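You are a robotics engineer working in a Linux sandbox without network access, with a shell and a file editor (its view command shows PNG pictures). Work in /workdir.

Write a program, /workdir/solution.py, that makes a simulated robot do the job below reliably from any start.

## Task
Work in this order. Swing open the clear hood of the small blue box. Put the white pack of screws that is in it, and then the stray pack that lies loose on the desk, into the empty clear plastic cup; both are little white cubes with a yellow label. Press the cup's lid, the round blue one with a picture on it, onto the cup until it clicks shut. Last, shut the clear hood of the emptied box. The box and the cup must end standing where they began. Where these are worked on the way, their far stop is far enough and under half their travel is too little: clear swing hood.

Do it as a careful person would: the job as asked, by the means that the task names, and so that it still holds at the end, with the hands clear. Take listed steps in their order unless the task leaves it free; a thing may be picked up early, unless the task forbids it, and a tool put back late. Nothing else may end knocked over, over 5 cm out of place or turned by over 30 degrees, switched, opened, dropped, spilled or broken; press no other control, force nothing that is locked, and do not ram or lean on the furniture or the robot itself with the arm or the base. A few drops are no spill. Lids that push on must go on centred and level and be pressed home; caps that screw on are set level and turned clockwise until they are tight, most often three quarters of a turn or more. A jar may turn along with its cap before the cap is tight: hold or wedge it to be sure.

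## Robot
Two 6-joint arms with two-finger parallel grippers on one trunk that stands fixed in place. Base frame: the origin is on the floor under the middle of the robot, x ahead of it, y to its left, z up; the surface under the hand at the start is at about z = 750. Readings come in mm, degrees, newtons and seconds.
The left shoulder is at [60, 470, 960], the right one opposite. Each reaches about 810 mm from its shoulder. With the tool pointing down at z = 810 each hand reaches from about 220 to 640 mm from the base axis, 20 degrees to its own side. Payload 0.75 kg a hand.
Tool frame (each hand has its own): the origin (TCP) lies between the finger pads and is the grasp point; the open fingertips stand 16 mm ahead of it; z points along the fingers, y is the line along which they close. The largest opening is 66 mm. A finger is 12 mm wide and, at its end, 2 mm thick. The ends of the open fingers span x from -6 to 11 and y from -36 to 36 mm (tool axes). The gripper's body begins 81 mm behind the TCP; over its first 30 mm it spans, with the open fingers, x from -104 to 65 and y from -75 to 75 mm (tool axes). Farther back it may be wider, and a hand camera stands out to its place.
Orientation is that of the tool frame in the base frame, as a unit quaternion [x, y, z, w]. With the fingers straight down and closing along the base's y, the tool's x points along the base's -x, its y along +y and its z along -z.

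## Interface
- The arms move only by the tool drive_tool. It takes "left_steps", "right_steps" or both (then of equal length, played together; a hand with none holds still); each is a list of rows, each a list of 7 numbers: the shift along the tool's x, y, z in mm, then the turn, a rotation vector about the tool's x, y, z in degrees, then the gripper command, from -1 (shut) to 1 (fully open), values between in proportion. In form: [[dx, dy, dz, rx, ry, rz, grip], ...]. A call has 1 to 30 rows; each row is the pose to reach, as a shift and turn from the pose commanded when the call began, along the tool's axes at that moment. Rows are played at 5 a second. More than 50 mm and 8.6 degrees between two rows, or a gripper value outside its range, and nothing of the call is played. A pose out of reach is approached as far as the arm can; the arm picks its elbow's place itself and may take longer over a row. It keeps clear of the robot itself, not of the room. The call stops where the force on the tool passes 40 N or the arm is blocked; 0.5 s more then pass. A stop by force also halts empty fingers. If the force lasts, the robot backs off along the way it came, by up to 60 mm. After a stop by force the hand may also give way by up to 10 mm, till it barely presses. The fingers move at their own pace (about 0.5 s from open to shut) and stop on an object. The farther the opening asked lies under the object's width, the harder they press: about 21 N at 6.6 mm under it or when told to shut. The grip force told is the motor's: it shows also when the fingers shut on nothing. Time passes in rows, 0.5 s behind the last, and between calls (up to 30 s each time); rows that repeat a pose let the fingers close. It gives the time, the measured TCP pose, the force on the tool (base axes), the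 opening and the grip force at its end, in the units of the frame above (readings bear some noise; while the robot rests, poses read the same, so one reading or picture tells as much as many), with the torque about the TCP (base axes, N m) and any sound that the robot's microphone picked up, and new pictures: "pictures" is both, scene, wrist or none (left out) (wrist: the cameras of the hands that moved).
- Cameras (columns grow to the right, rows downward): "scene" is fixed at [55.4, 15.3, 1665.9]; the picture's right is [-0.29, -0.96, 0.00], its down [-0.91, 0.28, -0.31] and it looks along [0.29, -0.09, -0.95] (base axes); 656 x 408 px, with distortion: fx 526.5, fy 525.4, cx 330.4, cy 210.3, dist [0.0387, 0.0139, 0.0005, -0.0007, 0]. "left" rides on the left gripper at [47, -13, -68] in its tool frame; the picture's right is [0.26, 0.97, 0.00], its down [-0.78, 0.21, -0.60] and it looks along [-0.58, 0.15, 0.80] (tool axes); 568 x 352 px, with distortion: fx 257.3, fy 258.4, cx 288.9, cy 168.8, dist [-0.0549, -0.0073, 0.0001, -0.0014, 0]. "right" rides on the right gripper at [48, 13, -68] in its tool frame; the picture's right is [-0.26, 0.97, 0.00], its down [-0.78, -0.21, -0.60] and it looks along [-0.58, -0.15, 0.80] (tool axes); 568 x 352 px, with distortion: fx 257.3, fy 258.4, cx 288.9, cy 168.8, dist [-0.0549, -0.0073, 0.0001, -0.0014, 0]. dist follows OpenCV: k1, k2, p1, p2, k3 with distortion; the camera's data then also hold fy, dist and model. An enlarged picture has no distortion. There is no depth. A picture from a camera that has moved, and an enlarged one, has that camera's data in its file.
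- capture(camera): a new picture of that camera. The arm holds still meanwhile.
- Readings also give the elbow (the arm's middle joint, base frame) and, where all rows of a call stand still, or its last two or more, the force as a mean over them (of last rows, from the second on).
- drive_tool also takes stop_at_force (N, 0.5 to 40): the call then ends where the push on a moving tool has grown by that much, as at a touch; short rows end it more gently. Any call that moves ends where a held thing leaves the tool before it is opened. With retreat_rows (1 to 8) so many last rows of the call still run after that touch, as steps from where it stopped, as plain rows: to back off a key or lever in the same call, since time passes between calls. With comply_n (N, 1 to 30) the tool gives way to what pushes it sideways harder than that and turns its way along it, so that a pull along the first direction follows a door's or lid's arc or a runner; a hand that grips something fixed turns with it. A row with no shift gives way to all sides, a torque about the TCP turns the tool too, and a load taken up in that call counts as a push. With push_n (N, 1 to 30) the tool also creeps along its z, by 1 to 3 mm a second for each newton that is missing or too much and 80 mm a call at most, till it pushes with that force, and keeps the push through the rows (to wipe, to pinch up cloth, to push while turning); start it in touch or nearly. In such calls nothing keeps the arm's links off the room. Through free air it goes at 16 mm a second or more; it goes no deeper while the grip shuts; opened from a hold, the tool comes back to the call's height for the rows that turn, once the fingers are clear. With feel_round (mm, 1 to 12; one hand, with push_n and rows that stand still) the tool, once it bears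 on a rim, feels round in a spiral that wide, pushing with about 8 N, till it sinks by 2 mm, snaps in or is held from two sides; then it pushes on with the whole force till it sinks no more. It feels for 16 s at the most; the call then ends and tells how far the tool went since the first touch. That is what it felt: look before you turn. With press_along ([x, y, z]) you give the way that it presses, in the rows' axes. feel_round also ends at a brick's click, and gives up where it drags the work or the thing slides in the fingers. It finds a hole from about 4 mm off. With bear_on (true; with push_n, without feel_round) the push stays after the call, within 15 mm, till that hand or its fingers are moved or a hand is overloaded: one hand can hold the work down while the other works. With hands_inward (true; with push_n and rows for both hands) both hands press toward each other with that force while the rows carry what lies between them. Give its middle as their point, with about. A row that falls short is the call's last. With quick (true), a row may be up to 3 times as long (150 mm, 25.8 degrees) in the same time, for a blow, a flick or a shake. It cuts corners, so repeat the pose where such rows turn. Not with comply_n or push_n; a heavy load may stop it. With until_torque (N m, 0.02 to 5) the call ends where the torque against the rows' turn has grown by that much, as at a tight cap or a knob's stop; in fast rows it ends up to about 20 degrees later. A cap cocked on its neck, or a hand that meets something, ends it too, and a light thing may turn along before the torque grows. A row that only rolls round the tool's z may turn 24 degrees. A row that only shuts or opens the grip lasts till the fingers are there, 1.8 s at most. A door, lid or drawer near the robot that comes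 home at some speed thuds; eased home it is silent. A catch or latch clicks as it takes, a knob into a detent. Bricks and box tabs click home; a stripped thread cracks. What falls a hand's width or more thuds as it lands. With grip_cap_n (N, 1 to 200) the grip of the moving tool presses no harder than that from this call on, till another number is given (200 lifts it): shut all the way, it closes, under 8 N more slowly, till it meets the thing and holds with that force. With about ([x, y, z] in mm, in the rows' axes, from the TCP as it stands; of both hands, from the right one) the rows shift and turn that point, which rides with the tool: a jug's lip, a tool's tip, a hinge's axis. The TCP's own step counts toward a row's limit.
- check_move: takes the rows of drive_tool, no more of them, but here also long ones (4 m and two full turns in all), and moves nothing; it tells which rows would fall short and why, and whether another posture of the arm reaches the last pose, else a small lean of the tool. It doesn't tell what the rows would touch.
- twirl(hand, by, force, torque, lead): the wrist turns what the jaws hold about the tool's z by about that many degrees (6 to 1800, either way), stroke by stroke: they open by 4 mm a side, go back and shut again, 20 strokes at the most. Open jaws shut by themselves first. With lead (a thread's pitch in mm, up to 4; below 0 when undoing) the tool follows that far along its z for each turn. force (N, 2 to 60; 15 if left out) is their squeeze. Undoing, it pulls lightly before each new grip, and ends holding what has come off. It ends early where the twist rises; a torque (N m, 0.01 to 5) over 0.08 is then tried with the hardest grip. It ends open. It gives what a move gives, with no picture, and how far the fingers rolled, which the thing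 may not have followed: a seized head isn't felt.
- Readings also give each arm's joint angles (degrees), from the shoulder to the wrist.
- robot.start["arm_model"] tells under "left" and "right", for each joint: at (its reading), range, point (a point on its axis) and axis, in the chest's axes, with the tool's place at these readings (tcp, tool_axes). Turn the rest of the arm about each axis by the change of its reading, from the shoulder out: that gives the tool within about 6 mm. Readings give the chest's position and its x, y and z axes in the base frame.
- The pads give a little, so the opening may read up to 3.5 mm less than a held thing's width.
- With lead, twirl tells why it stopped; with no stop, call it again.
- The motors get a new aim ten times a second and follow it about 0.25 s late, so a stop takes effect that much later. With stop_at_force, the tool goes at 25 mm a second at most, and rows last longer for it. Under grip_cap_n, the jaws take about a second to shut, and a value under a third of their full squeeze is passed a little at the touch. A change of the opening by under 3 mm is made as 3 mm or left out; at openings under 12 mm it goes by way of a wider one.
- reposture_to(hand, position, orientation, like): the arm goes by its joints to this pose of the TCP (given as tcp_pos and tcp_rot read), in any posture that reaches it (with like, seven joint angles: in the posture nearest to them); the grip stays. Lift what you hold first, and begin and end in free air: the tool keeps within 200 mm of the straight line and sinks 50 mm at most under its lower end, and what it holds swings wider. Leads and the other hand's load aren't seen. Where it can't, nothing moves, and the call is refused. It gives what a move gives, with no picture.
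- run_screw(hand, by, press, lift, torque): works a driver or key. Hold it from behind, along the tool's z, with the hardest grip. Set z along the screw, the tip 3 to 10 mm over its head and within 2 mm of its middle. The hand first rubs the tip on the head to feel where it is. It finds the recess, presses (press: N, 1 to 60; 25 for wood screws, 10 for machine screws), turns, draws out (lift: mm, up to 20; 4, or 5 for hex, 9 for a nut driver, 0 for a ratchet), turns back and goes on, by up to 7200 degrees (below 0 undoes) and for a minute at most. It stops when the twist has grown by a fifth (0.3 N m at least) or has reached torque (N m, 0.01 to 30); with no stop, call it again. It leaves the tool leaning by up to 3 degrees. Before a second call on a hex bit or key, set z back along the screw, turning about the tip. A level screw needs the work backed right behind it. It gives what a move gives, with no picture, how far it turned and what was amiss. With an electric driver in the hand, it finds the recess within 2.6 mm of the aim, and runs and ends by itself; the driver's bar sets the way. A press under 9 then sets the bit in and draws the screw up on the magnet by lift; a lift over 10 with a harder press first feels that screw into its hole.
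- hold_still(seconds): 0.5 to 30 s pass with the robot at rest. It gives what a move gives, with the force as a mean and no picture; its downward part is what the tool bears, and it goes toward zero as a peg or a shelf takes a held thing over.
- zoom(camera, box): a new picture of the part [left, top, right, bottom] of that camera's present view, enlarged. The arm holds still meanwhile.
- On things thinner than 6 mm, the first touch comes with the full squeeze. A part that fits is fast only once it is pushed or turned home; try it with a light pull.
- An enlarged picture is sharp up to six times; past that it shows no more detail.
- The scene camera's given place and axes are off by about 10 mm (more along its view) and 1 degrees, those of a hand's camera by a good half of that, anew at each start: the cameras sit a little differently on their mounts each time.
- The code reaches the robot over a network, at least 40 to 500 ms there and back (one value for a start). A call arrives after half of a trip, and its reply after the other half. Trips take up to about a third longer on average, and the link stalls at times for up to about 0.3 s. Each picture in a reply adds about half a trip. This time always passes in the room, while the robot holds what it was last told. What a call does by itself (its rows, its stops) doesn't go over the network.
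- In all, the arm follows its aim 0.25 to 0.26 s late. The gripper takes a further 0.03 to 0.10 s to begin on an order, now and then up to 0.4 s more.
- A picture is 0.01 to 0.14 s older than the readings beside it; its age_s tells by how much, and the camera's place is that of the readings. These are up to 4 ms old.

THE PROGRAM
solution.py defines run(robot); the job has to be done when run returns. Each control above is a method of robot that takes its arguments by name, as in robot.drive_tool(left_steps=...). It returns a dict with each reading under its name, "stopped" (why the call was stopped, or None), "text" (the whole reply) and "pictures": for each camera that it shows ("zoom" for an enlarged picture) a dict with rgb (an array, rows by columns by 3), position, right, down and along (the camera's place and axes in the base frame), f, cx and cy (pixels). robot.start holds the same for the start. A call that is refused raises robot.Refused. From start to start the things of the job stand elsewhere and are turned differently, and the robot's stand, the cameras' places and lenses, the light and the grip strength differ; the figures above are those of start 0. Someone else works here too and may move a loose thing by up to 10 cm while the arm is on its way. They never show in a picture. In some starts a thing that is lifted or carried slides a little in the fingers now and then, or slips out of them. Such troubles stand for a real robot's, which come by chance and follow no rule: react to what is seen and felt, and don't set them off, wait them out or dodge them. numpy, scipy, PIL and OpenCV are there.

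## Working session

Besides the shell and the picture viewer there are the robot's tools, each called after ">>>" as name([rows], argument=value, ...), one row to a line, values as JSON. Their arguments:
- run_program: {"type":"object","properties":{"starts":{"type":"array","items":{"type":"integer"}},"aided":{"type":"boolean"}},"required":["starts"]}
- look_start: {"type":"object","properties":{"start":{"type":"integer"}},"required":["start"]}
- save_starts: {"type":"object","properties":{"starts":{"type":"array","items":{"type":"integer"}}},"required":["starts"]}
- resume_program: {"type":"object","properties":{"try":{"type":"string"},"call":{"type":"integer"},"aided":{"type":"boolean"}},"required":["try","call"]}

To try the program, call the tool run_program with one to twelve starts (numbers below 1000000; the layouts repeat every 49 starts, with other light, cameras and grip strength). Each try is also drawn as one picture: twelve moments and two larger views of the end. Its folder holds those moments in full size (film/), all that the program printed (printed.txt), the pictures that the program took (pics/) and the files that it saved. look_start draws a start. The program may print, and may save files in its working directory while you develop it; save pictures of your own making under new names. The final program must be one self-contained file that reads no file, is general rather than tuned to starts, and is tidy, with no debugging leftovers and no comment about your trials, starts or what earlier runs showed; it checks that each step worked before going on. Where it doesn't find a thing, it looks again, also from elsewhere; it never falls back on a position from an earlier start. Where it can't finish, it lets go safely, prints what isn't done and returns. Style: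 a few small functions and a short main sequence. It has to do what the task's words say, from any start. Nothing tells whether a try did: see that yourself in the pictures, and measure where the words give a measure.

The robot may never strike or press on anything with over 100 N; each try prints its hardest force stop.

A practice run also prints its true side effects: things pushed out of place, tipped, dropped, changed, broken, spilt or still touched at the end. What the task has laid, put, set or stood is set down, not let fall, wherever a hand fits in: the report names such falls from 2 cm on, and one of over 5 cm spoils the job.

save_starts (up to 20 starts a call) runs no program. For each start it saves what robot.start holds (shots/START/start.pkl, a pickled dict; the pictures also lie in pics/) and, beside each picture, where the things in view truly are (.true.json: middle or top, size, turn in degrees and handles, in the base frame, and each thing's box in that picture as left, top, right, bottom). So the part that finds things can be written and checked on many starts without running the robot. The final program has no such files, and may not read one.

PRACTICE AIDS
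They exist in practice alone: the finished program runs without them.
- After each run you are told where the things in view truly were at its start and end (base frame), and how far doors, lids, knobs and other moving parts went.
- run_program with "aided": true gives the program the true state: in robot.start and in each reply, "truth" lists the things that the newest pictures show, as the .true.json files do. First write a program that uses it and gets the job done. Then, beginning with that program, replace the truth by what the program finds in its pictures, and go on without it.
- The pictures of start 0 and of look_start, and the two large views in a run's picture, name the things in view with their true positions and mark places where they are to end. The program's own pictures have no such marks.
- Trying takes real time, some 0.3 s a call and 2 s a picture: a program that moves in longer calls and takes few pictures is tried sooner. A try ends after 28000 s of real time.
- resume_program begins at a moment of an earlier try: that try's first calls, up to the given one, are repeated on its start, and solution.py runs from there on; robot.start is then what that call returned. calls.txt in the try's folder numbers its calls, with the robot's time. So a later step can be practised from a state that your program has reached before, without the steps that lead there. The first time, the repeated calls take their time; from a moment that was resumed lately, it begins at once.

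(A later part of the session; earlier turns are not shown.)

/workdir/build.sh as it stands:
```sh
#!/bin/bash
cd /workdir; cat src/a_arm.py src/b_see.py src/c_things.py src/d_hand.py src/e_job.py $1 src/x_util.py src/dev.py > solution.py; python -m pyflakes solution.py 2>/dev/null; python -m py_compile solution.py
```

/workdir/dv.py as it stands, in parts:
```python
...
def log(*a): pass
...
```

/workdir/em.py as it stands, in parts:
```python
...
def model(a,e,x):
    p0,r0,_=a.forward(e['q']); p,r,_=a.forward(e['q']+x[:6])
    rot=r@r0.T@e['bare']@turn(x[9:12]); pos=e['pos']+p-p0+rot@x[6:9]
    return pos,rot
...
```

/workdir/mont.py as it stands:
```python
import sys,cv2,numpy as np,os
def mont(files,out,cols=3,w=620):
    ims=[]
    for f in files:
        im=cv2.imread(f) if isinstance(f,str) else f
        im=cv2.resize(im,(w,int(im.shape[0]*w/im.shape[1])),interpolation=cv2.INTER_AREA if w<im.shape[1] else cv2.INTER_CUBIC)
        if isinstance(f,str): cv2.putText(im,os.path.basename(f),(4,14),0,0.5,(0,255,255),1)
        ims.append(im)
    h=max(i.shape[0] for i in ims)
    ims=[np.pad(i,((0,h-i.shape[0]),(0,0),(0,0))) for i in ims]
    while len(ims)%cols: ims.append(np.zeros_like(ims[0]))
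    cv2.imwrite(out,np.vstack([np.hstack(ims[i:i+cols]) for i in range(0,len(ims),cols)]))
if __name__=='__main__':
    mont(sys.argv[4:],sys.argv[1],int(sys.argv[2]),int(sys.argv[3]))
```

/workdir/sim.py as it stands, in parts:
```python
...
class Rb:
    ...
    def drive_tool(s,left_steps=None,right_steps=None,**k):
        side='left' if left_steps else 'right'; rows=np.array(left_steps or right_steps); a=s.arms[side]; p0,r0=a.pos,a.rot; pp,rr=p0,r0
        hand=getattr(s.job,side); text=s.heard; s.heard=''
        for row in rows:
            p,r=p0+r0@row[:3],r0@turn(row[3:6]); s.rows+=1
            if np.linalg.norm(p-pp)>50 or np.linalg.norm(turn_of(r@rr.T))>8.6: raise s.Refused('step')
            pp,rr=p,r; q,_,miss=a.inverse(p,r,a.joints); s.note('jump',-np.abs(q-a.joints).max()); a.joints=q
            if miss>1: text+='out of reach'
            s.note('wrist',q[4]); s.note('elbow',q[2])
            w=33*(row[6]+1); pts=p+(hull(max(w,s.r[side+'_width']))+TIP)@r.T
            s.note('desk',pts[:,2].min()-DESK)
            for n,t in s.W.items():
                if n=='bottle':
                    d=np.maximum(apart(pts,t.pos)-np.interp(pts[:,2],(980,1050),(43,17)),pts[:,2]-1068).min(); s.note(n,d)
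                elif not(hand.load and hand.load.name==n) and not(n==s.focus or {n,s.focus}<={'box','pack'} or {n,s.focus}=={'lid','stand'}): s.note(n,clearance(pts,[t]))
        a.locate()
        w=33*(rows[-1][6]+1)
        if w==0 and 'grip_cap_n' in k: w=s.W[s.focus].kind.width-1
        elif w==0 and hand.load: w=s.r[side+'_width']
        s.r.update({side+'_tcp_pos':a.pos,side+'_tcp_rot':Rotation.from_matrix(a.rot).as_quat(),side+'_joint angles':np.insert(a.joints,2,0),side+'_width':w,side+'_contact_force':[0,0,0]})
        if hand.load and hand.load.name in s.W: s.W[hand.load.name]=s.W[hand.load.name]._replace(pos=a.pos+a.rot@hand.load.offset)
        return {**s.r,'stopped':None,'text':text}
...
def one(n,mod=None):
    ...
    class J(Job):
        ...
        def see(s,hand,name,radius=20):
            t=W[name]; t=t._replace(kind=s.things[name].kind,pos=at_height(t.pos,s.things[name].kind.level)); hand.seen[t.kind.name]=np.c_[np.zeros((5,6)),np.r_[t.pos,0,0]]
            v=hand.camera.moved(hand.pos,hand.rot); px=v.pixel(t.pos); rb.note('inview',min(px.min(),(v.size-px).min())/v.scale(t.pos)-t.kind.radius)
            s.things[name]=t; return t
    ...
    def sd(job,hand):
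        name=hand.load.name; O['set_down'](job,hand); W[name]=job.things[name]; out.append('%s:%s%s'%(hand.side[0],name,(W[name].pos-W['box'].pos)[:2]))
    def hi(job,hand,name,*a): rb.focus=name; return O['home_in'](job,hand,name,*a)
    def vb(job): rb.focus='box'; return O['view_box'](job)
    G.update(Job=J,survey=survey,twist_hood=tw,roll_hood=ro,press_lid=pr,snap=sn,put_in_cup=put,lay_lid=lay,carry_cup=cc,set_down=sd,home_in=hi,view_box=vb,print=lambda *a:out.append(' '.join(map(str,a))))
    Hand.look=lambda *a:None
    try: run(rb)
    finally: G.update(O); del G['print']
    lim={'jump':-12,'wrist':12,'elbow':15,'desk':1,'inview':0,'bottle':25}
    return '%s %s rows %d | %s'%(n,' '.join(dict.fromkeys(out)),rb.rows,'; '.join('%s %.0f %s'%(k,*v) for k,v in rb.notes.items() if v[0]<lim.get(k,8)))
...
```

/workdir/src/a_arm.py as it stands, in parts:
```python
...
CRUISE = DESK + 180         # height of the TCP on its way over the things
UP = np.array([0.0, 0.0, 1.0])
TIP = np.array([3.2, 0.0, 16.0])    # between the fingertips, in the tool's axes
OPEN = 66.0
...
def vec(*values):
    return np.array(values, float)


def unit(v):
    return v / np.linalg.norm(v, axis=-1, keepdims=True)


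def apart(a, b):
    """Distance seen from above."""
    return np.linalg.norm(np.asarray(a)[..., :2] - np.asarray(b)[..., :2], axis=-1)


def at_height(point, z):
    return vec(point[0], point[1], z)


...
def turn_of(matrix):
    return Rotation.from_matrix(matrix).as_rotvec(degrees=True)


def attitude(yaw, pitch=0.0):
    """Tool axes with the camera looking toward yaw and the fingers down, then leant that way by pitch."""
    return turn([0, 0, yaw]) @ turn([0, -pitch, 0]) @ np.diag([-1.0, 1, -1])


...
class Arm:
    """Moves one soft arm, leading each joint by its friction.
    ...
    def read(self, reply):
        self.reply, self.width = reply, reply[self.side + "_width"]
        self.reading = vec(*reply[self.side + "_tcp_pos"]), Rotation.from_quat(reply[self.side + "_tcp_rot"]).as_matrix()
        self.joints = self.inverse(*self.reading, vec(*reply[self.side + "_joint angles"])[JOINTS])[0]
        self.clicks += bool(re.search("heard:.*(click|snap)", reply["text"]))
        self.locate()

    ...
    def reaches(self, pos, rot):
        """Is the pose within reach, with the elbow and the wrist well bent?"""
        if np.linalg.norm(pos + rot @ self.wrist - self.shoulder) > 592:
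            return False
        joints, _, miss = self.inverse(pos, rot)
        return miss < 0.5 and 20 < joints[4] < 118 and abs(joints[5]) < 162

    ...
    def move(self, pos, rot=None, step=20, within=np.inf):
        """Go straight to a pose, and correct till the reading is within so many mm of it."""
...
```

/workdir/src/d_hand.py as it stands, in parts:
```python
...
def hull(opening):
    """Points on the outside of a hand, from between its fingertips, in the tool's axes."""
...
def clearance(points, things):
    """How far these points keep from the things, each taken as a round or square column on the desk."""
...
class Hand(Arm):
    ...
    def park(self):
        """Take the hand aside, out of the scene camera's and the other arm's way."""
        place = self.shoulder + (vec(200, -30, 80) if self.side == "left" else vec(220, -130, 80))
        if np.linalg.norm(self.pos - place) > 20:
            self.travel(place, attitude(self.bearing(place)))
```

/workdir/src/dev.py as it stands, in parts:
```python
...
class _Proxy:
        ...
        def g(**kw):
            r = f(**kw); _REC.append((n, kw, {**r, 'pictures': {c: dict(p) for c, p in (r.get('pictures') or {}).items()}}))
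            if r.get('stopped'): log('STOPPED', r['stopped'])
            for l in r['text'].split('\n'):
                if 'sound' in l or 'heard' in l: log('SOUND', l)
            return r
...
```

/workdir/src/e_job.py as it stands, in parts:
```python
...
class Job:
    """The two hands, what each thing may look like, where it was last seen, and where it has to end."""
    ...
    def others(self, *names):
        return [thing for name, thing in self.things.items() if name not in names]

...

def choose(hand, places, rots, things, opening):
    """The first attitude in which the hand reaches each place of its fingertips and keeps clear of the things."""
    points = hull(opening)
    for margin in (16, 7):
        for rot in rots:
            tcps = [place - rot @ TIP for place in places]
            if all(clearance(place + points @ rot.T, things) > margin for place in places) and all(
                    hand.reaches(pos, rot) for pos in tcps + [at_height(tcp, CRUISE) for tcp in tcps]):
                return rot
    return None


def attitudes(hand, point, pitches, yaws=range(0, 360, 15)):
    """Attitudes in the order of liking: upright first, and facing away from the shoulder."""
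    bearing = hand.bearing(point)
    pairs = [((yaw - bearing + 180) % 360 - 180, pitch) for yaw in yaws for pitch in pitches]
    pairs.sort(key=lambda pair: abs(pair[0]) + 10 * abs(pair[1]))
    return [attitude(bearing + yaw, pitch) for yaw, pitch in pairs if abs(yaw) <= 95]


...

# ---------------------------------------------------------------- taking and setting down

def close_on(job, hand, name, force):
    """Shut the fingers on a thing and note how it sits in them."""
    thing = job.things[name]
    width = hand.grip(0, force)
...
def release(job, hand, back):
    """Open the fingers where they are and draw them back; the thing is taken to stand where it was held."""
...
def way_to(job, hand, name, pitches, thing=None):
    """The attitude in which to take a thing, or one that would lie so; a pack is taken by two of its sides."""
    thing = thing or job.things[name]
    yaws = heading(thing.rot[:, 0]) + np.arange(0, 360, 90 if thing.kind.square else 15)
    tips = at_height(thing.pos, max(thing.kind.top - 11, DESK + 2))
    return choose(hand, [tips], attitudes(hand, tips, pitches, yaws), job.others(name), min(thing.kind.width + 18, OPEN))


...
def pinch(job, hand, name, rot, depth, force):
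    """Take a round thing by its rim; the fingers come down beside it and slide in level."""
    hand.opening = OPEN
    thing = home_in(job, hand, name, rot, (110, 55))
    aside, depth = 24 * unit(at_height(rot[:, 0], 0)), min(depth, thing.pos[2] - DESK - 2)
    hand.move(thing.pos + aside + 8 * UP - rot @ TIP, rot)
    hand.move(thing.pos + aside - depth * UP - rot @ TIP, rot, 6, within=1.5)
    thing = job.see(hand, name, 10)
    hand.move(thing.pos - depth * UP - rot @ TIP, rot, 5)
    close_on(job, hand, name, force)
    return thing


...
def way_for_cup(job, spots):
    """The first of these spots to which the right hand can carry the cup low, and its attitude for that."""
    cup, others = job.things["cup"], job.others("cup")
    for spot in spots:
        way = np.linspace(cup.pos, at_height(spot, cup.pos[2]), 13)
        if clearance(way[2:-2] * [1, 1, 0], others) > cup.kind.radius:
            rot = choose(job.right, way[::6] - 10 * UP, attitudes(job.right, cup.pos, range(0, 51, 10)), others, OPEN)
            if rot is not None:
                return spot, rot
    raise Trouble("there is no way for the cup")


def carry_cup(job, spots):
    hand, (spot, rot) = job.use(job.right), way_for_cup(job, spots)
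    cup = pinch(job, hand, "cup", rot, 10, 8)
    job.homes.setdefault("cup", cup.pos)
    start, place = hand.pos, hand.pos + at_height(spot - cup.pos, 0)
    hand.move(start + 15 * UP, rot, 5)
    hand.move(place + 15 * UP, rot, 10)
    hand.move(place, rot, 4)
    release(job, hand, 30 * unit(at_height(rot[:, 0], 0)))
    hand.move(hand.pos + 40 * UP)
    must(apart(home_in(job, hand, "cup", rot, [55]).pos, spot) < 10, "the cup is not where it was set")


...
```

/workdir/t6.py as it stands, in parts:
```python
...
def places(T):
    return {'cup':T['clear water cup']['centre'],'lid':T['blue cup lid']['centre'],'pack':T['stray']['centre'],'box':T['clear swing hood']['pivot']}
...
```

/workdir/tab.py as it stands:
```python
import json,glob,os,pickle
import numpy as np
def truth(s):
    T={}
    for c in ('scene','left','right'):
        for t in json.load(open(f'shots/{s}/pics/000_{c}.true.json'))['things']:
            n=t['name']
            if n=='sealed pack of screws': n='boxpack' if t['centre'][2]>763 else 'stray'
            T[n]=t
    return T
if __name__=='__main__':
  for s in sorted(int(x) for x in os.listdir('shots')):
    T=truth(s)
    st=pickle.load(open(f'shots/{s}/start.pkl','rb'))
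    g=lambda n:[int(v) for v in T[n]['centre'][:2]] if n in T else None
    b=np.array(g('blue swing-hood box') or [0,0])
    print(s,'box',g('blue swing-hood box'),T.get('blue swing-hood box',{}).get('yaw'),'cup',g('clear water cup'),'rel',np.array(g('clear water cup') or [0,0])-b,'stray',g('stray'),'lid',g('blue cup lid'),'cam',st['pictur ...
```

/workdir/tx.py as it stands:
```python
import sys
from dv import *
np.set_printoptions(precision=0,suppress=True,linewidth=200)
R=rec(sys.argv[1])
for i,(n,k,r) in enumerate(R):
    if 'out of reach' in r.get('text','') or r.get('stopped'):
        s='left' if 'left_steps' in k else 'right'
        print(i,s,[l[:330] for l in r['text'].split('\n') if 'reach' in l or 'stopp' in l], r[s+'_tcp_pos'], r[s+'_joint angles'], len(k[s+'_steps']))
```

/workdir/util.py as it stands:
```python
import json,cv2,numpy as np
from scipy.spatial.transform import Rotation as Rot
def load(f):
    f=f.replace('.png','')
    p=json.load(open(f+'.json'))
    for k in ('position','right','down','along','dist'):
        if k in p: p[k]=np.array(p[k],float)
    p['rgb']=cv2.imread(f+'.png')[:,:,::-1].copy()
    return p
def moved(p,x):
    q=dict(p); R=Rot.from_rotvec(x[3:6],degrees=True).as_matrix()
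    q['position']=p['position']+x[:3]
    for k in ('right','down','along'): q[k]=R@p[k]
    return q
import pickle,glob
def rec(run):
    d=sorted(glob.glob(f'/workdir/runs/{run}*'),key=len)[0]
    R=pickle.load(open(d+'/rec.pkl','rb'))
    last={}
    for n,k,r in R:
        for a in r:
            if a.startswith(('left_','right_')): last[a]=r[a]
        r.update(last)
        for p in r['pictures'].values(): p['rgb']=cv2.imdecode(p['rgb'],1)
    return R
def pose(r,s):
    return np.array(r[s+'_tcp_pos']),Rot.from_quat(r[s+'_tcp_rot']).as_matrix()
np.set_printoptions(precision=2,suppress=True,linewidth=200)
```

```bash
cd /workdir && sed -i "s/            t=W\[name\]; t=t._replace/            rb.focus=name; t=W[name]; t=t._replace/; s/'inview':0/'inview':-15/" sim.py && (python sim.py $(seq 0 2 48) > v/s0.txt 2>&1 & python sim.py 1 3 $(seq 7 2 47) > v/s1.txt 2>&1; wait); cat v/s0.txt v/s1.txt | sort -n | cut -c1-250 | sed 's/rows [0-9]* //; s/Done\. //'
```

```text
0 cup178 l:pack[-130.  -40.] Trouble: the cup is not in the fingers cup177 | cup 4 shut_cup/lay/lay_lid
1 cup57 l:pack[-130.  -20.] Trouble: the cup is not in the fingers | jump -14 shut_hood/tw/twist_hood; cup 4 shut_cup/lay/lay_lid
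2 cup60 l:pack[-130.  -60.] r:stray[-150. -380.] Trouble: the cup is not in the fingers | jump -18 hi/home_in/travel; cup 4 shut_cup/lay/lay_lid
3 l:pack[-170. -200.] | jump -13 put/put_in_cup/unbox; cup 4 shut_cup/lay/lay_lid
4 l:pack[-130.  -60.] | cup 4 shut_cup/lay/lay_lid
6 l:pack[-150. -100.] | cup 4 shut_cup/lay/lay_lid
7 l:pack[-130.  -20.] | cup 4 shut_cup/lay/lay_lid
8 l:pack[-170. -120.] | cup 4 shut_cup/lay/lay_lid
9 l:pack[-150.  -80.] | cup 4 shut_cup/lay/lay_lid
10 cup46 l:pack[-130.  -20.] Trouble: the cup is not in the fingers | cup 4 shut_cup/lay/lay_lid
11 cup110 l:pack[-170.  -40.] Trouble: the cup is not in the fingers cup109 | cup 4 shut_cup/lay/lay_lid
12 l:pack[-130.  -20.] | cup 4 shut_cup/lay/lay_lid
13 l:pack[-150.  -80.] | cup 4 shut_cup/lay/lay_lid
14 l:pack[-130.  -40.] | cup 4 shut_cup/lay/lay_lid
15 cup97 l:pack[-130.  -60.] Trouble: the cup is not in the fingers | jump -21 shut_hood/tw/twist_hood; cup 4 shut_cup/lay/lay_lid
16 l:pack[-170.  -40.] | cup 4 shut_cup/lay/lay_lid
17 l:pack[-170. -280.] | jump -13 put/put_in_cup/unbox; cup 4 shut_cup/lay/lay_lid
18 l:pack[-130.  -20.] | cup 4 shut_cup/lay/lay_lid
19 l:pack[-130.  -60.] | cup 4 shut_cup/lay/lay_lid
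20 cup52 l:pack[-150.  -80.] Trouble: the cup is not in the fingers | cup 4 shut_cup/lay/lay_lid
21 l:pack[-130.  -40.] | cup 4 shut_cup/lay/lay_lid
22 cup95 l:pack[-170.  -80.] Trouble: the cup is not in the fingers cup94 | jump -19 shut_hood/tw/twist_hood; wrist 11 shut_hood/tw/twist_hood; cup 4 shut_cup/lay/lay_lid
23 l:pack[-130.  -60.] | cup 4 shut_cup/lay/lay_lid
24 cup124 l:pack[-150.  -80.] Trouble: the cup is not in the fingers cup123 | cup 4 shut_cup/lay/lay_lid
25 l:pack[-130.  -20.] | cup 4 shut_cup/lay/lay_lid
26 cup149 l:pack[ -70. -200.] Trouble: the cup is not in the fingers | cup 4 shut_cup/lay/lay_lid
27 cup215 l:pack[-130.  -60.] Trouble: the cup is not in the fingers | lid 0 cc/carry_cup/release; cup 4 shut_cup/lay/lay_lid
28 l:pack[-130.  -60.] | cup 4 shut_cup/lay/lay_lid
29 l:pack[-170. -120.] r:stray[-130. -400.] | jump -18 hi/home_in/travel; cup 4 shut_cup/lay/lay_lid
30 l:pack[-130.  -40.] | cup 4 shut_cup/lay/lay_lid
31 cup163 l:pack[-150. -100.] Trouble: the cup is not in the fingers | cup 4 shut_cup/lay/lay_lid
32 l:pack[-110. -120.] r:stray[ -90. -220.] | cup 4 shut_cup/lay/lay_lid
33 cup67 l:pack[-170. -340.] Trouble: the cup is not in the fingers | cup 4 shut_cup/lay/lay_lid
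34 l:pack[-130.  -80.] | cup 4 shut_cup/lay/lay_lid
35 l:pack[-130.  -20.] | cup 4 shut_cup/lay/lay_lid
36 cup61 l:pack[-170.  -80.] r:stray[-170. -340.] Trouble: the cup is not in the fingers | jump -16 shut_hood/tw/twist_hood; cup 4 shut_cup/lay/lay_lid
37 l:pack[-150.  -80.] r:stray[-150. -280.] | cup 4 shut_cup/lay/lay_lid
38 cup154 l:pack[-170. -240.] r:stray[-130. -240.] Trouble: the cup is not in the fingers cup153 | cup 4 shut_cup/lay/lay_lid
39 cup74 l:pack[ -70. -200.] Trouble: the cup is not in the fingers | cup 4 shut_cup/lay/lay_lid
40 l:pack[-170.  -20.] | cup 4 shut_cup/lay/lay_lid
41 cup113 l:pack[ -70. -200.] Trouble: the cup is not in the fingers | lid 7 put/put_in_cup/take_pack; cup 4 shut_cup/lay/lay_lid
42 l:pack[-150.  -80.] | cup 4 shut_cup/lay/lay_lid
43 l:pack[-130.  -60.] | cup 4 shut_cup/lay/lay_lid
44 cup98 l:pack[-170.  -80.] Trouble: the cup is not in the fingers | jump -20 shut_hood/tw/twist_hood; wrist 11 shut_hood/tw/twist_hood; cup 4 shut_cup/lay/lay_lid
45 l:pack[-130.  -40.] | cup 4 shut_cup/lay/lay_lid
46 cup52 l:pack[ -90. -200.] r:stray[ -50. -200.] Trouble: the cup is not in the fingers | jump -12 vb/view_box/travel; cup 4 shut_cup/lay/lay_lid
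47 l:pack[ -70. -200.] | cup 4 shut_cup/lay/lay_lid
48 cup68 l:pack[ -50. -220.] Trouble: the cup is not in the fingers cup67 | cup 4 shut_cup/lay/lay_lid
```

```bash
cd /workdir && python - <<'E'
p='src/e_job.py'; s=open(p).read()
a=s.index('def choose'); b=s.index('def attitudes')
s=s[:a]+'''def backward(rot):
    """The level direction away from where a hand's camera looks."""
    return unit(at_height(rot[:, 0], 0))


def choose(hand, places, rots, things, opening, slide=0):
    """The first attitude in which the hand reaches each place of its fingertips and keeps clear of the things.

    It may have to slide up to the first place from so far back.
    """
    points = hull(opening)
    for margin in (16, 7):
        for rot in rots:
            tcps = [place - rot @ TIP for place in places]
            spots = [places[0] + slide * backward(rot), *places]
            if all(clearance(spot + points @ rot.T, things) > margin for spot in spots) and all(
                    hand.reaches(pos, rot) for pos in tcps + [at_height(tcp, CRUISE) for tcp in tcps]):
                return rot
    return None


'''+s[b:]
s=s.replace("24 * unit(at_height(rot[:, 0], 0)), min","SLIDE * backward(rot), min")
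s=s.replace("attitudes(job.right, cup.pos, range(0, 51, 10)), others, OPEN)","attitudes(job.right, cup.pos, range(0, 51, 10)), others, OPEN, SLIDE)")
s=s.replace('''    release(job, hand, 30 * unit(at_height(rot[:, 0], 0)))
    hand.move(hand.pos + 40 * UP)
''','''    release(job, hand, -45 * rot[:, 2])
''')
s=s.replace('''    return choose(hand, [tips], attitudes(hand, tips, pitches, yaws), job.others(name), min(thing.kind.width + 18, OPEN))''','''    return choose(hand, [tips], attitudes(hand, tips, pitches, yaws), job.others(name),
                  min(thing.kind.width + 18, OPEN), SLIDE if name == "lid" else 0)''')
s=s.replace('''# ---------------------------------------------------------------- taking and setting down
''','''# ---------------------------------------------------------------- taking and setting down

SLIDE = 24.0                # how far beside a round thing the fingers come down

''')
open(p,'w').write(s)
E
sed -i "s/w=s.W\[s.focus\].kind.width-1/w=s.job.things[s.focus].kind.width-1/; s/'bottle':25/'bottle':25,'cup':3/; s/'jump':-12/'jump':-15/" sim.py
./build.sh; python sim.py 27 0 26 38 41 | cut -c1-250
```

```text
27 cup215 l:pack[-130.  -60.] Done. rows 1464 | 
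0 cup178 l:pack[-130.  -40.] cup177 Done. rows 1550 | 
26 cup149 l:pack[ -70. -200.] Done. rows 1605 | 
38 cup154 l:pack[-170. -240.] r:stray[-130. -240.] cup153 Done. rows 1625 | 
41 cup113 l:pack[ -70. -200.] Done. rows 1494 | lid 7 put/put_in_cup/take_pack
```

>>> run_program(starts=[0,26,37,24], aided=true)

```text
start 0: the program ran to its end; ended at 262 s after 140 calls; force stops 0; side effects: water cup was pushed out of place; spare screws is still touched; spare screws does not stay where it was left; picture: runs/021_start0/film.png
truly, at the start (base frame, mm): clear swing hood middle [418.0, 75.0, 803.0], turned to -0.0 degrees (shut 0.0, open 72.0); sealed pack of screws middle [417.0, 75.0, 765.0], turned -90.0 degrees; clear water cup middle [337.0, 113.0, 795.0], turned -92.0 degrees; sealed pack of screws middle [289.0, -217.0, 761.0], turned -124.0 degrees; blue bottle cap middle [488.0, 279.0, 1061.0], turned -50.0 degrees; large water bottle middle [488.0, 279.0, 907.0], turned -50.0 degrees; blue cup lid middle [380.0, -250.0, 863.0], turned -90.0 degrees; white talc bottle middle [380.0, -250.0, 803.0], turned -90.0 degrees; blue swing-hood box middle [429.0, 75.0, 772.0], turned -90.0 degrees; loudspeaker module middle [484.0, -168.0, 755.0], turned -87.0 degrees; white phone battery middle [533.0, -146.0, 755.0], turned -87.0 degrees; red precision screwdriver middle [559.0, -46.0, 754.0], turned -131.0 degrees; opened grey phone middle [547.0, -145.0, 753.0], turned -87.0 degrees; steel wristwatch middle [682.0, 62.0, 899.0], turned -62.0 degrees; used tissue wad middle [546.0, -201.0, 753.0]; black main board middle [596.0, -142.0, 755.0], turned -87.0 degrees
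truly, at the end (base frame, mm): clear swing hood middle [429.0, 72.0, 797.0], turned to 71.8 degrees (shut 0.0, open 72.0); sealed pack of screws middle [246.0, 55.0, 824.0], turned -135.0 degrees; clear water cup middle [336.0, -76.0, 795.0], turned -92.0 degrees; sealed pack of screws middle [289.0, -217.0, 761.0], turned -124.0 degrees; blue swing-hood box middle [422.0, 73.0, 772.0], turned -91.0 degrees; red precision screwdriver middle [559.0, -46.0, 754.0], turned -131.0 degrees; large water bottle middle [488.0, 279.0, 907.0], turned -50.0 degrees; blue cup lid middle [380.0, -250.0, 863.0], turned -90.0 degrees; white talc bottle middle [380.0, -250.0, 803.0], turned -90.0 degrees; loudspeaker module middle [484.0, -168.0, 755.0], turned -87.0 degrees; black head mount plate middle [474.0, -495.0, 758.0], turned -86.0 degrees; white phone battery middle [533.0, -146.0, 755.0], turned -87.0 degrees; opened grey phone middle [547.0, -145.0, 753.0], turned -87.0 degrees; short side strap middle [472.0, -459.0, 757.0]; small black screwdriver middle [604.0, 43.0, 753.0], turned 58.0 degrees; blue pry stick middle [623.0, 15.0, 753.0], turned -120.0 degrees
truly, parts that move: clear swing hood turns from 0 (shut) to 72 (open) degrees: -0 at the start, -0 to 72 on the way, 71.8 at the end; watch bracelet end turns from 0 (shut) to 100 (open) degrees: -0 at the start, -0 to -0 on the way, -0 at the end
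Trouble: the left arm fell short
Trouble: the left arm fell short
Trouble: the left arm fell short
Trouble: the left arm fell short
Trouble: the left arm fell short
Trouble: the left arm fell short
Not done: put the box's pack into the cup, put the stray pack into the cup, press the lid onto the cup, stand the cup where it began, shut the hood

start 26: the program ran to its end; ended at 892 s after 485 calls; force stops 0; side effects: water cup was pushed out of place; picture: runs/021_start26/film.png
truly, at the start (base frame, mm): clear swing hood middle [518.0, 125.0, 803.0], turned to -0.0 degrees (shut 0.0, open 72.0); sealed pack of screws middle [517.0, 125.0, 765.0], turned -90.0 degrees; clear water cup middle [405.0, 125.0, 795.0], turned 8.0 degrees; sealed pack of screws middle [253.0, -131.0, 761.0], turned -104.0 degrees; blue cup lid middle [480.0, -200.0, 863.0], turned -90.0 degrees; large water bottle middle [588.0, 329.0, 907.0], turned -50.0 degrees; white talc bottle middle [480.0, -200.0, 803.0], turned -90.0 degrees; blue swing-hood box middle [529.0, 125.0, 772.0], turned -90.0 degrees; loudspeaker module middle [584.0, -118.0, 755.0], turned -87.0 degrees; white phone battery middle [633.0, -96.0, 755.0], turned -87.0 degrees; opened grey phone middle [647.0, -95.0, 753.0], turned -87.0 degrees; red precision screwdriver middle [659.0, 4.0, 754.0], turned -131.0 degrees; used tissue wad middle [646.0, -151.0, 753.0]; black main board middle [696.0, -92.0, 755.0], turned -87.0 degrees
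truly, at the end (base frame, mm): clear swing hood middle [557.0, 119.0, 797.0], turned to 72.0 degrees (shut 0.0, open 72.0); sealed pack of screws middle [396.0, -31.0, 781.0], turned -114.0 degrees; clear water cup middle [396.0, -31.0, 795.0], turned 14.0 degrees; sealed pack of screws middle [396.0, -31.0, 803.0], turned -118.0 degrees; large water bottle middle [588.0, 329.0, 907.0], turned -50.0 degrees; black head mount plate middle [574.0, -445.0, 758.0], turned -86.0 degrees; light blue taped cable middle [586.0, -603.0, 713.0]; short side strap middle [572.0, -409.0, 757.0]
truly, parts that move: clear swing hood turns from 0 (shut) to 72 (open) degrees: -0 at the start, -0 to 72 on the way, 72 at the end; watch bracelet end turns from 0 (shut) to 100 (open) degrees: -0 at the start, -0 to -0 on the way, -0 at the end
Trouble: the cup is not where it was
Trouble: the cup is not where it was
Trouble: the cup is not where it was
Trouble: the cup is not where it was
Trouble: the cup is not where it was
Trouble: the cup is not where it was
Not done: stand the cup where it began, shut the hood

start 37: the program ran to its end; ended at 463 s after 244 calls; force stops 0; side effects: none; picture: runs/021_start37/film.png
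truly, at the start (base frame, mm): clear swing hood middle [518.0, 75.0, 803.0], turned to -0.0 degrees (shut 0.0, open 72.0); sealed pack of screws middle [517.0, 75.0, 765.0], turned -90.0 degrees; clear water cup middle [551.0, -303.0, 795.0], turned -74.0 degrees; sealed pack of screws middle [423.0, -248.0, 761.0], turned 44.0 degrees; blue bottle cap middle [588.0, 279.0, 1061.0], turned -50.0 degrees; blue swing-hood box middle [529.0, 75.0, 772.0], turned -90.0 degrees; blue cup lid middle [480.0, -250.0, 863.0], turned -90.0 degrees; large water bottle middle [588.0, 279.0, 907.0], turned -50.0 degrees; white talc bottle middle [480.0, -250.0, 803.0], turned -90.0 degrees; red precision screwdriver middle [659.0, -46.0, 754.0], turned -131.0 degrees; loudspeaker module middle [584.0, -168.0, 755.0], turned -87.0 degrees
truly, at the end (base frame, mm): clear swing hood middle [519.0, 77.0, 803.0], turned to -0.0 degrees (shut 0.0, open 72.0); sealed pack of screws middle [549.0, -303.0, 781.0], turned -176.0 degrees; clear water cup middle [549.0, -304.0, 795.0], turned -73.0 degrees; sealed pack of screws middle [550.0, -302.0, 803.0], turned 6.0 degrees; blue bottle cap middle [588.0, 279.0, 1061.0], turned -50.0 degrees; large water bottle middle [588.0, 279.0, 907.0], turned -50.0 degrees; black head mount plate middle [574.0, -495.0, 758.0], turned -86.0 degrees; short side strap middle [572.0, -459.0, 757.0]; white talc bottle cap middle [480.0, -250.0, 855.0], turned -90.0 degrees; blue cup lid middle [549.0, -304.0, 840.0], turned -122.0 degrees; black head strap middle [618.0, -497.0, 759.0]; light blue taped cable middle [586.0, -653.0, 713.0]
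truly, parts that move: clear swing hood turns from 0 (shut) to 72 (open) degrees: -0 at the start, -0 to 72 on the way, -0 at the end; watch bracelet end turns from 0 (shut) to 100 (open) degrees: -0 at the start, -0 to -0 on the way, -0 at the end
Done.

start 24: the program ran to its end; ended at 699 s after 342 calls; force stops 1, the hardest at 40 N; side effects: none; picture: runs/021_start24/film.png
truly, at the start (base frame, mm): clear swing hood middle [518.0, 75.0, 803.0], turned to -0.0 degrees (shut 0.0, open 72.0); sealed pack of screws middle [517.0, 75.0, 765.0], turned -90.0 degrees; clear water cup middle [566.0, -44.0, 795.0], turned -1.0 degrees; sealed pack of screws middle [282.0, -263.0, 761.0], turned -31.0 degrees; blue cup lid middle [480.0, -250.0, 863.0], turned -90.0 degrees; blue bottle cap middle [588.0, 279.0, 1061.0], turned -50.0 degrees; white talc bottle middle [480.0, -250.0, 803.0], turned -90.0 degrees; large water bottle middle [588.0, 279.0, 907.0], turned -50.0 degrees; blue swing-hood box middle [529.0, 75.0, 772.0], turned -90.0 degrees
truly, at the end (base frame, mm): clear swing hood middle [517.0, 77.0, 803.0], turned to -0.0 degrees (shut 0.0, open 72.0); sealed pack of screws middle [557.0, -16.0, 784.0], turned -134.0 degrees; clear water cup middle [557.0, -16.0, 795.0], turned -2.0 degrees; sealed pack of screws middle [557.0, -18.0, 806.0], turned -43.0 degrees; blue bottle cap middle [588.0, 279.0, 1061.0], turned -50.0 degrees; large water bottle middle [588.0, 279.0, 907.0], turned -50.0 degrees; black head mount plate middle [574.0, -495.0, 758.0], turned -86.0 degrees; short side strap middle [572.0, -459.0, 757.0]; white talc bottle cap middle [480.0, -250.0, 855.0], turned -90.0 degrees; light blue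 taped cable middle [586.0, -653.0, 713.0]
truly, parts that move: clear swing hood turns from 0 (shut) to 72 (open) degrees: -0 at the start, -0 to 72 on the way, -0 at the end; watch bracelet end turns from 0 (shut) to 100 (open) degrees: -0 at the start, -0 to -0 on the way, -0 at the end; black phone power key slides from 0 (shut) to 1 (open) mm: -0 at the start, -0 to -0 on the way, -0 at the end
Trouble: the cup is not where it was
Trouble: the right arm was stopped: stopped in row 4 (right hand): the force on the tool passed its limit at 40 N (the readings are from after the stop); the commanded pose is now the measured one
Done.
```

```bash
cd /workdir && python tx.py 021_start0 | head -2;  python tx.py 021_start24; cat > g.sh <<'E'
#!/bin/bash
# g.sh rundir regex from to width
grep -E "$2" /workdir/runs/$1/log.txt | awk -v a=${3:-0} -v b=${4:-9999} '{i=substr($1,2)+0; if(i>=a&&i<=b)print}' | sed 's/np.float64//g; s/\(\.[0-9][0-9]\)[0-9]*/\1/g; s/  */ /g; s/\[ /[/g; s/\.0\([],]\)/\1/g; s/TRUE err/e/' | cut -c1-${5:-130}
E
chmod +x g.sh; ./g.sh 021_start0 "swing|label|move" 120 131; grep -h label runs/021*/log.txt; ./g.sh 021_start26 "survey cup|sight (shut )?cup|TROUBLE|grip" 0 9999 100 | head -50
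```

```text
112 left ["left hand out of reach, approached as far as the arm can: row 5 (row 5: the arm would meet the robot's body; short by 15.0 mm and 1.0 degrees)"] [274.6, 43.5, 827.3] [76.7, 26.5, 0.0, 117.8, -93.1, 33.8, 132.7] 7
115 left ["left hand out of reach, approached as far as the arm can: row 2 (row 2: the arm would meet the robot's body; short by 14.0 mm and 3.0 degrees)"] [233.7, 69.9, 832.2] [81.0, 20.7, 0.0, 127.1, -97.3, 33.4, 136.6] 5
165 right ['stopped in row 4 (right hand): the force on the tool passed its limit at 40 N (the readings are from after the stop); the commanded pose is now the measured one'] [377.7, 6.9, 930.1] [56.7, 51.1, 0.0, 33.6, -1.0, 94.3, 44.9] 15
[122] left move [203.2 97. 871.9] err [-0.2 0.1 -0.6] [0. -0.4 0.4] F [4.3 -13.3 -7.7] w 25.4
[123] left move [203. 97.2 930. ] err [-0.6 0. 0.1] [-0. -0.3 0. ] F [0.1 1.5 -9.8] w 25.4
[124] left swing [236. 62.8 930. ] err [-1.9 0.5 -2.2] low 930.0
[127] left move [203.8 98.9 872.2] err [0.1 -0.5 -0.1] [0.3 0. 0.4] F [2.7 -13.2 -6.5] w 25.4
[128] left move [203.9 98.4 930. ] err [-0.2 -2.3 1.2] [-0.5 -0. -0. ] F [-0.2 -0.9 -10. ] w 25.4
[129] left swing [236. 62.8 930. ] err [1.7 1.1 -0.9] low 930.0
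[100] label [ 2.9  1.6 -2.9] [-0.1 -0.3 -0.6] 0.79
[131] label [ 4.   1.2 -2.6] [-0.2 -0.4 -2.4] 0.8
[115] label [ 1.8  0.8 -3. ] [ 0.3  0.  -0.3] 0.8
[85] label [ 2.6  0.  -2. ] [-0.5 -0.2 -0.6] 0.8
[15] survey cup 839.5 [395.9 123.9 841.6] [27.2 27.4 30.9 34.9 63.9 64.7] e [-9.1 -1.1] 
[27] left sight cup [404.8 113.8 840.1] [0.5 -2.4 -0. ] [] 0.7
[34] right sight cup [402.1 129. 846.4] [1.1 -1.7 -0.1] [] 0.77
[36] right sight cup [397.8 126.5 838.9] [0. -0.1 -0. ] [] 0.61
[40] right sight cup [397.5 130.6 837.8] [-0.1 -0.5 0. ] [] 0.45
[42] right grip 0 8 -> 52.1 7.5
[46] right grip 66.0 200 -> 66.0 0.1
[49] right sight cup [388.9 -22.5 839. ] [0.7 -0.4 -0. ] [] 0.63
[120] left grip 0 16 -> 25.2 13.9
[127] left grip 41.2 200 -> 41.2 0.2
[144] right grip 0 16 -> 25.2 14.6
[149] right sight cup [390. -21.9 837.8] [-0. -0.2 0. ] [] 0.63
[151] right sight cup [389.8 -22.9 839.7] [-0.3 0.6 -0. ] [] 0.53
[156] right grip 32.2 200 -> 32.2 0.0
[172] right grip 0 16 -> 25.2 14.9
[177] right sight cup [390. -23.1 838.8] [0.2 -1.5 0. ] [] 0.57
[179] right sight cup [389.7 -23.6 840.1] [2. -3.3 0. ] [] 0.44
[182] right grip 32.2 200 -> 32.2 0.1
[187] right sight cup [392.8 -26.2 839.4] [-1.6 -4.2 -0.3] [] 0.62
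[189] right sight cup [392.5 -26.4 840.2] [-0.3 0.8 -0. ] [] 0.65
[201] right grip 0 16 -> 61.8 15.4
[213] right grip 66.0 200 -> 66.0 0.1
[216] right sight shut cup [391. -27. 843.8] [1.3 -0.8 -0. ] [] 0.89
[228] right sight shut cup [389.8 -27.2 842.6] [1.2 -0.6 0. ] [] 0.89
[232] right sight shut cup [388.6 -25.7 842. ] [0.7 -0.1 -0. ] [] 0.81
[234] right sight shut cup [389.2 -26.1 841.8] [0.6 0.2 -0. ] [] 0.72
[237] right sight shut cup [389.1 -26.1 842.4] [-1.5 0.4 -0. ] [] 0.43
[237] TROUBLE the cup is not where it was [('hood', 72, [543, 120, 788]), ('screws', [396, -31, 781]
[251] survey cup 843.0 [384.8 -30.9 843.3] [21.3 26. 63. 64.1 87.7 88.2] e [-11.2 0.1] 
[265] right sight shut cup [388.3 -28.3 842.2] [0.8 -0.3 0. ] [] 0.84
[268] right sight shut cup [388.9 -27. 841.7] [0.6 -0.3 0. ] [] 0.81
[270] right sight shut cup [389.5 -27.1 841.8] [0.5 0.1 0. ] [] 0.74
[275] right sight shut cup [389.4 -26.7 842.1] [-1.6 0.2 0. ] [] 0.43
[275] TROUBLE the cup is not where it was [('hood', 72, [543, 120, 788]), ('screws', [396, -31, 781]
[289] survey cup 843.0 [384.8 -30.9 843.3] [21.6 26.9 63.9 64.1 87.8 88.2] e [-11.2 0.1] 
[303] right sight shut cup [389.1 -28.1 842.6] [0.9 -0.4 0. ] [] 0.83
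[306] right sight shut cup [389.1 -27.7 841.3] [0.5 -0.3 0. ] [] 0.81
[308] right sight shut cup [389.3 -27.2 841.9] [0.7 -0. -0. ] [] 0.74
[311] right sight shut cup [389.4 -27. 842. ] [-1.7 0.3 -0. ] [] 0.42
[311] TROUBLE the cup is not where it was [('hood', 72, [543, 120, 788]), ('screws', [396, -31, 781]
[348] survey cup 843.0 [375.4 -50.5 843.5] [23.4 27. 27.9 30.2 34.2 79.1] e [-20.6 -19.5] 
[365] right sight shut cup [389.1 -28.5 842.4] [0.8 -0.4 0. ] [] 0.82
[368] right sight shut cup [389.4 -27.7 841.6] [0.5 -0.4 -0. ] [] 0.81
[370] right sight shut cup [389.4 -27.4 841.8] [0.6 -0.1 -0. ] [] 0.74
[376] right sight shut cup [389.4 -27.5 842. ] [-1.6 0.3 0. ] [] 0.43
[376] TROUBLE the cup is not where it was [('hood', 72, [543, 120, 788]), ('screws', [396, -31, 781]
[390] survey cup 843.0 [384.8 -30.9 843.4] [21.7 23.4 61.7 63.4 87.8 88.2] e [-11.2 0.1] 
[404] right sight shut cup [389. -28.4 842.4] [0.9 -0.4 0. ] [] 0.83
[407] right sight shut cup [389.2 -28.1 841.3] [0.5 -0.4 0. ] [] 0.81
[409] right sight shut cup [389.4 -28. 841.9] [0.5 0. -0. ] [] 0.73
```

```bash
cd /workdir && ./g.sh 021_start24 "survey cup|sight (shut )?cup|TROUBLE|grip|swing|STOP" 0 170 150 | grep -v "left swing"; python - <<'E'
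from dv import *
R=rec('021_start24')
for i in (163,164,165,166): print(i,R[i][0],R[i][2]['right_tcp_pos'],R[i][2]['right_contact_force'],R[i][2]['right_joint angles'])
print(np.round(R[165][1]['right_steps'][:6],1))
for i,(n,k,r) in enumerate(R):
    c=[t['centre'] for t in r.get('truth') or [] if t['name']=='clear water cup']
    if c and (i==0 or apart(c[0],last)>3): print(i,c[0],r['left_tcp_pos'],r['right_tcp_pos'])
    if c: last=c[0]
E
./g.sh 021_start26 "twist|roll|LOOK" 0 125 110 | tail -5
```

```text
[4] right swing [247.6 -249.1 1010.1] err [-0.6 -0.7 2.5] low 1010.1
[5] right swing [279.8 -600. 1040.1] err [-0.3 0.4 -2.7] low 1014.48
[15] survey cup 839.5 [562.5 -28.6 839.6] [20.6 28.3 31.3 32.6 34. 50.9] e [-3.5 15.4] 
[27] right swing [283. -284.8 1010.1] err [0.1 -0.6 1.8] low 1010.1
[28] right swing [442.3 -152.6 1010. ] err [0.1 2.1 -2.2] low 1010.0
[30] right sight cup [573.3 -45.4 840.8] [1.2 -3.4 -0. ] [] 0.47
[31] right swing [518.7 -90.3 934.8] err [-1.5 1.3 -2. ] low 934.76
[33] right sight cup [552.1 -47.1 844.6] [2.3 -1.1 -0.2] [] 0.53
[35] right sight cup [569.7 -58.8 839.2] [-2.1 -0. -0.1] [] 0.19
[35] TROUBLE the cup is not where it was [('hood', -0, [522, 75, 788]), ('screws', [517, 75, 765], 0), ('cup', [560, -14, 795], 0), ('screws', [282, -
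[37] right swing [280.3 -281.7 1010.1] err [0.1 -1. 3.5] low 943.81
[38] right swing [279.8 -600. 1040.1] err [-1.8 0.4 -1.9] low 1015.7
[48] survey cup 839.5 [557.4 0.6 840.2] [19.8 31.1 32.4 35.8 37.4 50.9] e [-2.6 14.6] 
[60] right swing [275.7 -276.4 1010.1] err [2.1 1.5 3.8] low 1010.1
[61] right swing [441.1 -128.2 1010. ] err [-0.5 0.5 -1.1] low 1010.0
[63] right sight cup [539.3 -23. 845.3] [-0.3 -0.9 -0.2] [] 0.64
[64] right swing [510.8 -69.9 934.8] err [-0.9 1.6 -0.9] low 934.76
[66] right sight cup [541. -19.3 842.6] [1.3 -0.2 -0. ] [] 0.53
[68] right sight cup [544.2 -21.4 841.4] [0.6 1.4 0. ] [] 0.38
[71] right sight cup [550.7 -14. 835.8] [-2.4 -0.2 0. ] [] 0.56
[73] right grip 0 8 -> 53.6 5.8
[77] right grip 66.0 200 -> 66.0 0.0
[80] right sight cup [448.5 -96.4 836.7] [-1.2 -0.1 0.1] [] 0.58
[82] right swing [271.7 -272. 1010.1] err [-0.5 0.4 3.9] low 936.12
[83] right swing [279.8 -600. 1040.1] err [-1.4 0.4 -2.7] low 1016.02
[135] left grip 0 16 -> 25.2 15.8
[143] left grip 41.2 200 -> 41.2 0.1
[150] right swing [212.1 -223.2 1010.1] err [1.3 2.6 1.7] low 1010.1
[151] right swing [351.8 3. 931.5] err [-0.9 0.1 -1.3] low 931.5
[162] right grip 0 16 -> 25.2 14.0
[165] STOPPED stopped in row 4 (right hand): the force on the tool passed its limit at 40 N (the readings are from after the stop); the commanded pose
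[165] TROUBLE the right arm was stopped: stopped in row 4 (right hand): the force on the tool passed its limit at 40 N (the readings are from after th
[166] right grip 0 8 -> 25.4 10.0
[169] right grip 41.4 200 -> 41.4 0.1
163 drive_tool [362.1, 19.7, 814.4] [-2.7, -4.3, -9.1] [58.7, 54.8, 0.0, 48.6, -1.1, 75.4, 52.6]
164 drive_tool [361.7, 20.5, 927.6] [-18.0, -31.3, -8.7] [58.8, 52.5, 0.0, 31.5, -1.0, 95.1, 52.5]
165 drive_tool [377.7, 6.9, 930.1] [-19.3, -29.6, -5.9] [56.7, 51.1, 0.0, 33.6, -1.0, 94.3, 44.9]
166 drive_tool [377.4, 8.3, 930.0] [-17.2, -26.0, -5.9] [56.8, 51.7, 0.0, 32.4, -1.1, 94.9, 45.1]
[[-11.   -9.7 -16.4  -1.1  -1.   -3.2  -1. ]
 [-20.  -19.6 -17.9  -1.2  -1.1  -6.6  -1. ]
 [-28.4 -29.5 -19.3  -1.2  -1.3  -9.8  -1. ]
 [-36.5 -39.6 -20.6  -1.1  -1.5 -13.   -1. ]
 [-43.8 -49.3 -21.8  -1.1  -1.7 -16.   -1. ]
 [-50.6 -59.  -23.   -1.1  -1.8 -19.   -1. ]]
0 [566.0, -44.0, 795.0] [266.2, 115.3, 1086.9] [304.3, -182.4, 1116.1]
34 [560.0, -14.0, 795.0] [261.9, 450.3, 1041.0] [535.6, -63.9, 888.5]
75 [456.0, -97.0, 809.0] [257.8, 451.5, 1037.5] [451.6, -96.7, 864.4]
299 [557.0, -17.0, 807.0] [262.1, 452.7, 1040.7] [554.6, -15.1, 862.9]
[84] twist 23.14 [0.9 0.6 1.7] [-10.6 10.9 21.8] [('hood', 42.1, [527, 126, 788])]
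[85] twist 20.0 [1.5 1. 2. ] [-12.3 11.9 22.5] [('hood', 45.4, [527, 126, 788])]
[92] roll 38.39 [-2. -1.1 1.3] [-16.7 15.1 5.4] [('hood', 72, [531, 122, 788])]
[101] roll 27.12 [-2.5 -2.1 1.6] [-16.7 15.5 3.9] [('hood', 72, [543, 120, 788])]
[119] LOOK [('hood', 72, [543, 120, 788]), ('screws', [534, 120, 765], 0), ('cup', [396, -27, 795], 0), ('scre
```

```bash
cd /workdir && python - <<'E'
from dv import *
import glob
D=[]
for d in glob.glob('runs/019*')+glob.glob('runs/02*'):
    R=pickle.load(open(d+'/rec.pkl','rb'))
    class Rb: start=R[0][2]
    A={s:Arm(Rb,s) for s in ('left','right')}
    for n,k,r in R:
        if n!='drive_tool': continue
        s='left' if 'left_steps' in k else 'right'; a=A[s]; a.read(r)
        D.append((a.joints[2],np.linalg.norm(a.pos+a.rot@a.wrist-a.shoulder),np.linalg.norm(r[s+'_contact_force']),a.joints[4]))
D=np.array(D)
for lo in range(10,130,5):
    m=(D[:,0]>=lo)&(D[:,0]<lo+5)
    if m.any(): print(lo,m.sum(),round(D[m,1].mean()),np.round(np.percentile(D[m,2],[50,90,100])))
print(a.wrist,a.model['range'])
E
cat > x7.py <<'E'

def run(robot):
    job = Job(robot); hand = job.left
    job.right.park(); hand.park()
    for x, y, yaw, pitch in [(x, y, yaw, pitch) for yaw, pitch in ((0, 0), (0, 50), (-32, 50), (-70, 50)) for y in (40,) for x in (120, 170, 200, 230, 260, 290, 320)] + [(230, 200, 0, 50), (200, -50, -60, 30)]:
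        rot = attitude(yaw, pitch); p0, r0 = hand.aim
        poses = [(vec(x + 60, y, 960), rot)] + [(vec(x, y, z), rot) for z in range(920, 755, -8)]
        rows = [[*(r0.T @ (p - p0)), *turn_of(r0.T @ r), 1] for p, r in poses]
        t = robot.check_move(left_steps=np.array(rows).tolist())['text']
        log(x, y, yaw, pitch, t[:400].replace('\n', ' | '))
    log(robot.start['chest position'])
E
./build.sh x7.py
```

```text
10 6 606 [ 5. 14. 14.]
15 12 605 [11. 17. 21.]
20 2 602 [17. 25. 27.]
25 4 599 [21. 35. 37.]
30 6 595 [34. 36. 37.]
35 21 589 [23. 33. 35.]
40 16 583 [22. 34. 35.]
45 40 575 [16. 32. 34.]
50 101 567 [10. 27. 32.]
55 99 557 [14. 28. 37.]
60 79 547 [22. 27. 36.]
65 87 533 [20. 26. 37.]
70 136 521 [19. 26. 37.]
75 130 508 [17. 25. 38.]
80 113 492 [17. 22. 29.]
85 124 477 [16. 22. 28.]
90 128 459 [15. 19. 39.]
95 115 443 [13. 18. 21.]
100 77 423 [12. 18. 20.]
105 87 405 [ 9. 17. 19.]
110 213 385 [13. 16. 22.]
115 6 361 [ 7. 14. 16.]
120 93 344 [10. 13. 18.]
125 37 320 [11. 14. 15.]
[  -0.12    0.02 -199.71] [[-175.0, 175.0], [-104.0, 70.0], [0.0, 0.0], [2.0, 178.0], [-175.0, 175.0], [-105.0, 126.0], [-175.0, 175.0]]
```

>>> run_program(starts=[0], aided=true)

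```text
start 0: the program ran to its end; ended at 20 s after 36 calls; force stops 0; side effects: none; picture: runs/022_start0/film.png
truly, at the start (base frame, mm): clear swing hood middle [418.0, 75.0, 803.0], turned to -0.0 degrees (shut 0.0, open 72.0); sealed pack of screws middle [417.0, 75.0, 765.0], turned -90.0 degrees; clear water cup middle [337.0, 113.0, 795.0], turned -92.0 degrees; sealed pack of screws middle [289.0, -217.0, 761.0], turned -124.0 degrees; blue bottle cap middle [488.0, 279.0, 1061.0], turned -50.0 degrees; large water bottle middle [488.0, 279.0, 907.0], turned -50.0 degrees; blue cup lid middle [380.0, -250.0, 863.0], turned -90.0 degrees; white talc bottle middle [380.0, -250.0, 803.0], turned -90.0 degrees; blue swing-hood box middle [429.0, 75.0, 772.0], turned -90.0 degrees; loudspeaker module middle [484.0, -168.0, 755.0], turned -87.0 degrees; white phone battery middle [533.0, -146.0, 755.0], turned -87.0 degrees; red precision screwdriver middle [559.0, -46.0, 754.0], turned -131.0 degrees; opened grey phone middle [547.0, -145.0, 753.0], turned -87.0 degrees; steel wristwatch middle [682.0, 62.0, 899.0], turned -62.0 degrees; used tissue wad middle [546.0, -201.0, 753.0]; black main board middle [596.0, -142.0, 755.0], turned -87.0 degrees
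truly, at the end (base frame, mm): clear swing hood middle [418.0, 75.0, 803.0], turned to -0.0 degrees (shut 0.0, open 72.0); sealed pack of screws middle [417.0, 75.0, 765.0], turned -90.0 degrees; clear water cup middle [337.0, 113.0, 795.0], turned -92.0 degrees; sealed pack of screws middle [289.0, -217.0, 761.0], turned -124.0 degrees; blue bottle cap middle [488.0, 279.0, 1061.0], turned -50.0 degrees; large water bottle middle [488.0, 279.0, 907.0], turned -50.0 degrees; black head mount plate middle [474.0, -495.0, 758.0], turned -86.0 degrees; short side strap middle [472.0, -459.0, 757.0]; black head strap middle [518.0, -497.0, 759.0]; light blue taped cable middle [486.0, -653.0, 713.0]; blue cup lid middle [380.0, -250.0, 863.0], turned -90.0 degrees; white talc bottle middle [380.0, -250.0, 803.0], turned -90.0 degrees
truly, parts that move: clear swing hood turns from 0 (shut) to 72 (open) degrees: -0 at the start, -0 to -0 on the way, -0 at the end; watch bracelet end turns from 0 (shut) to 100 (open) degrees: -0 at the start, -0 to -0 on the way, -0 at the end
```

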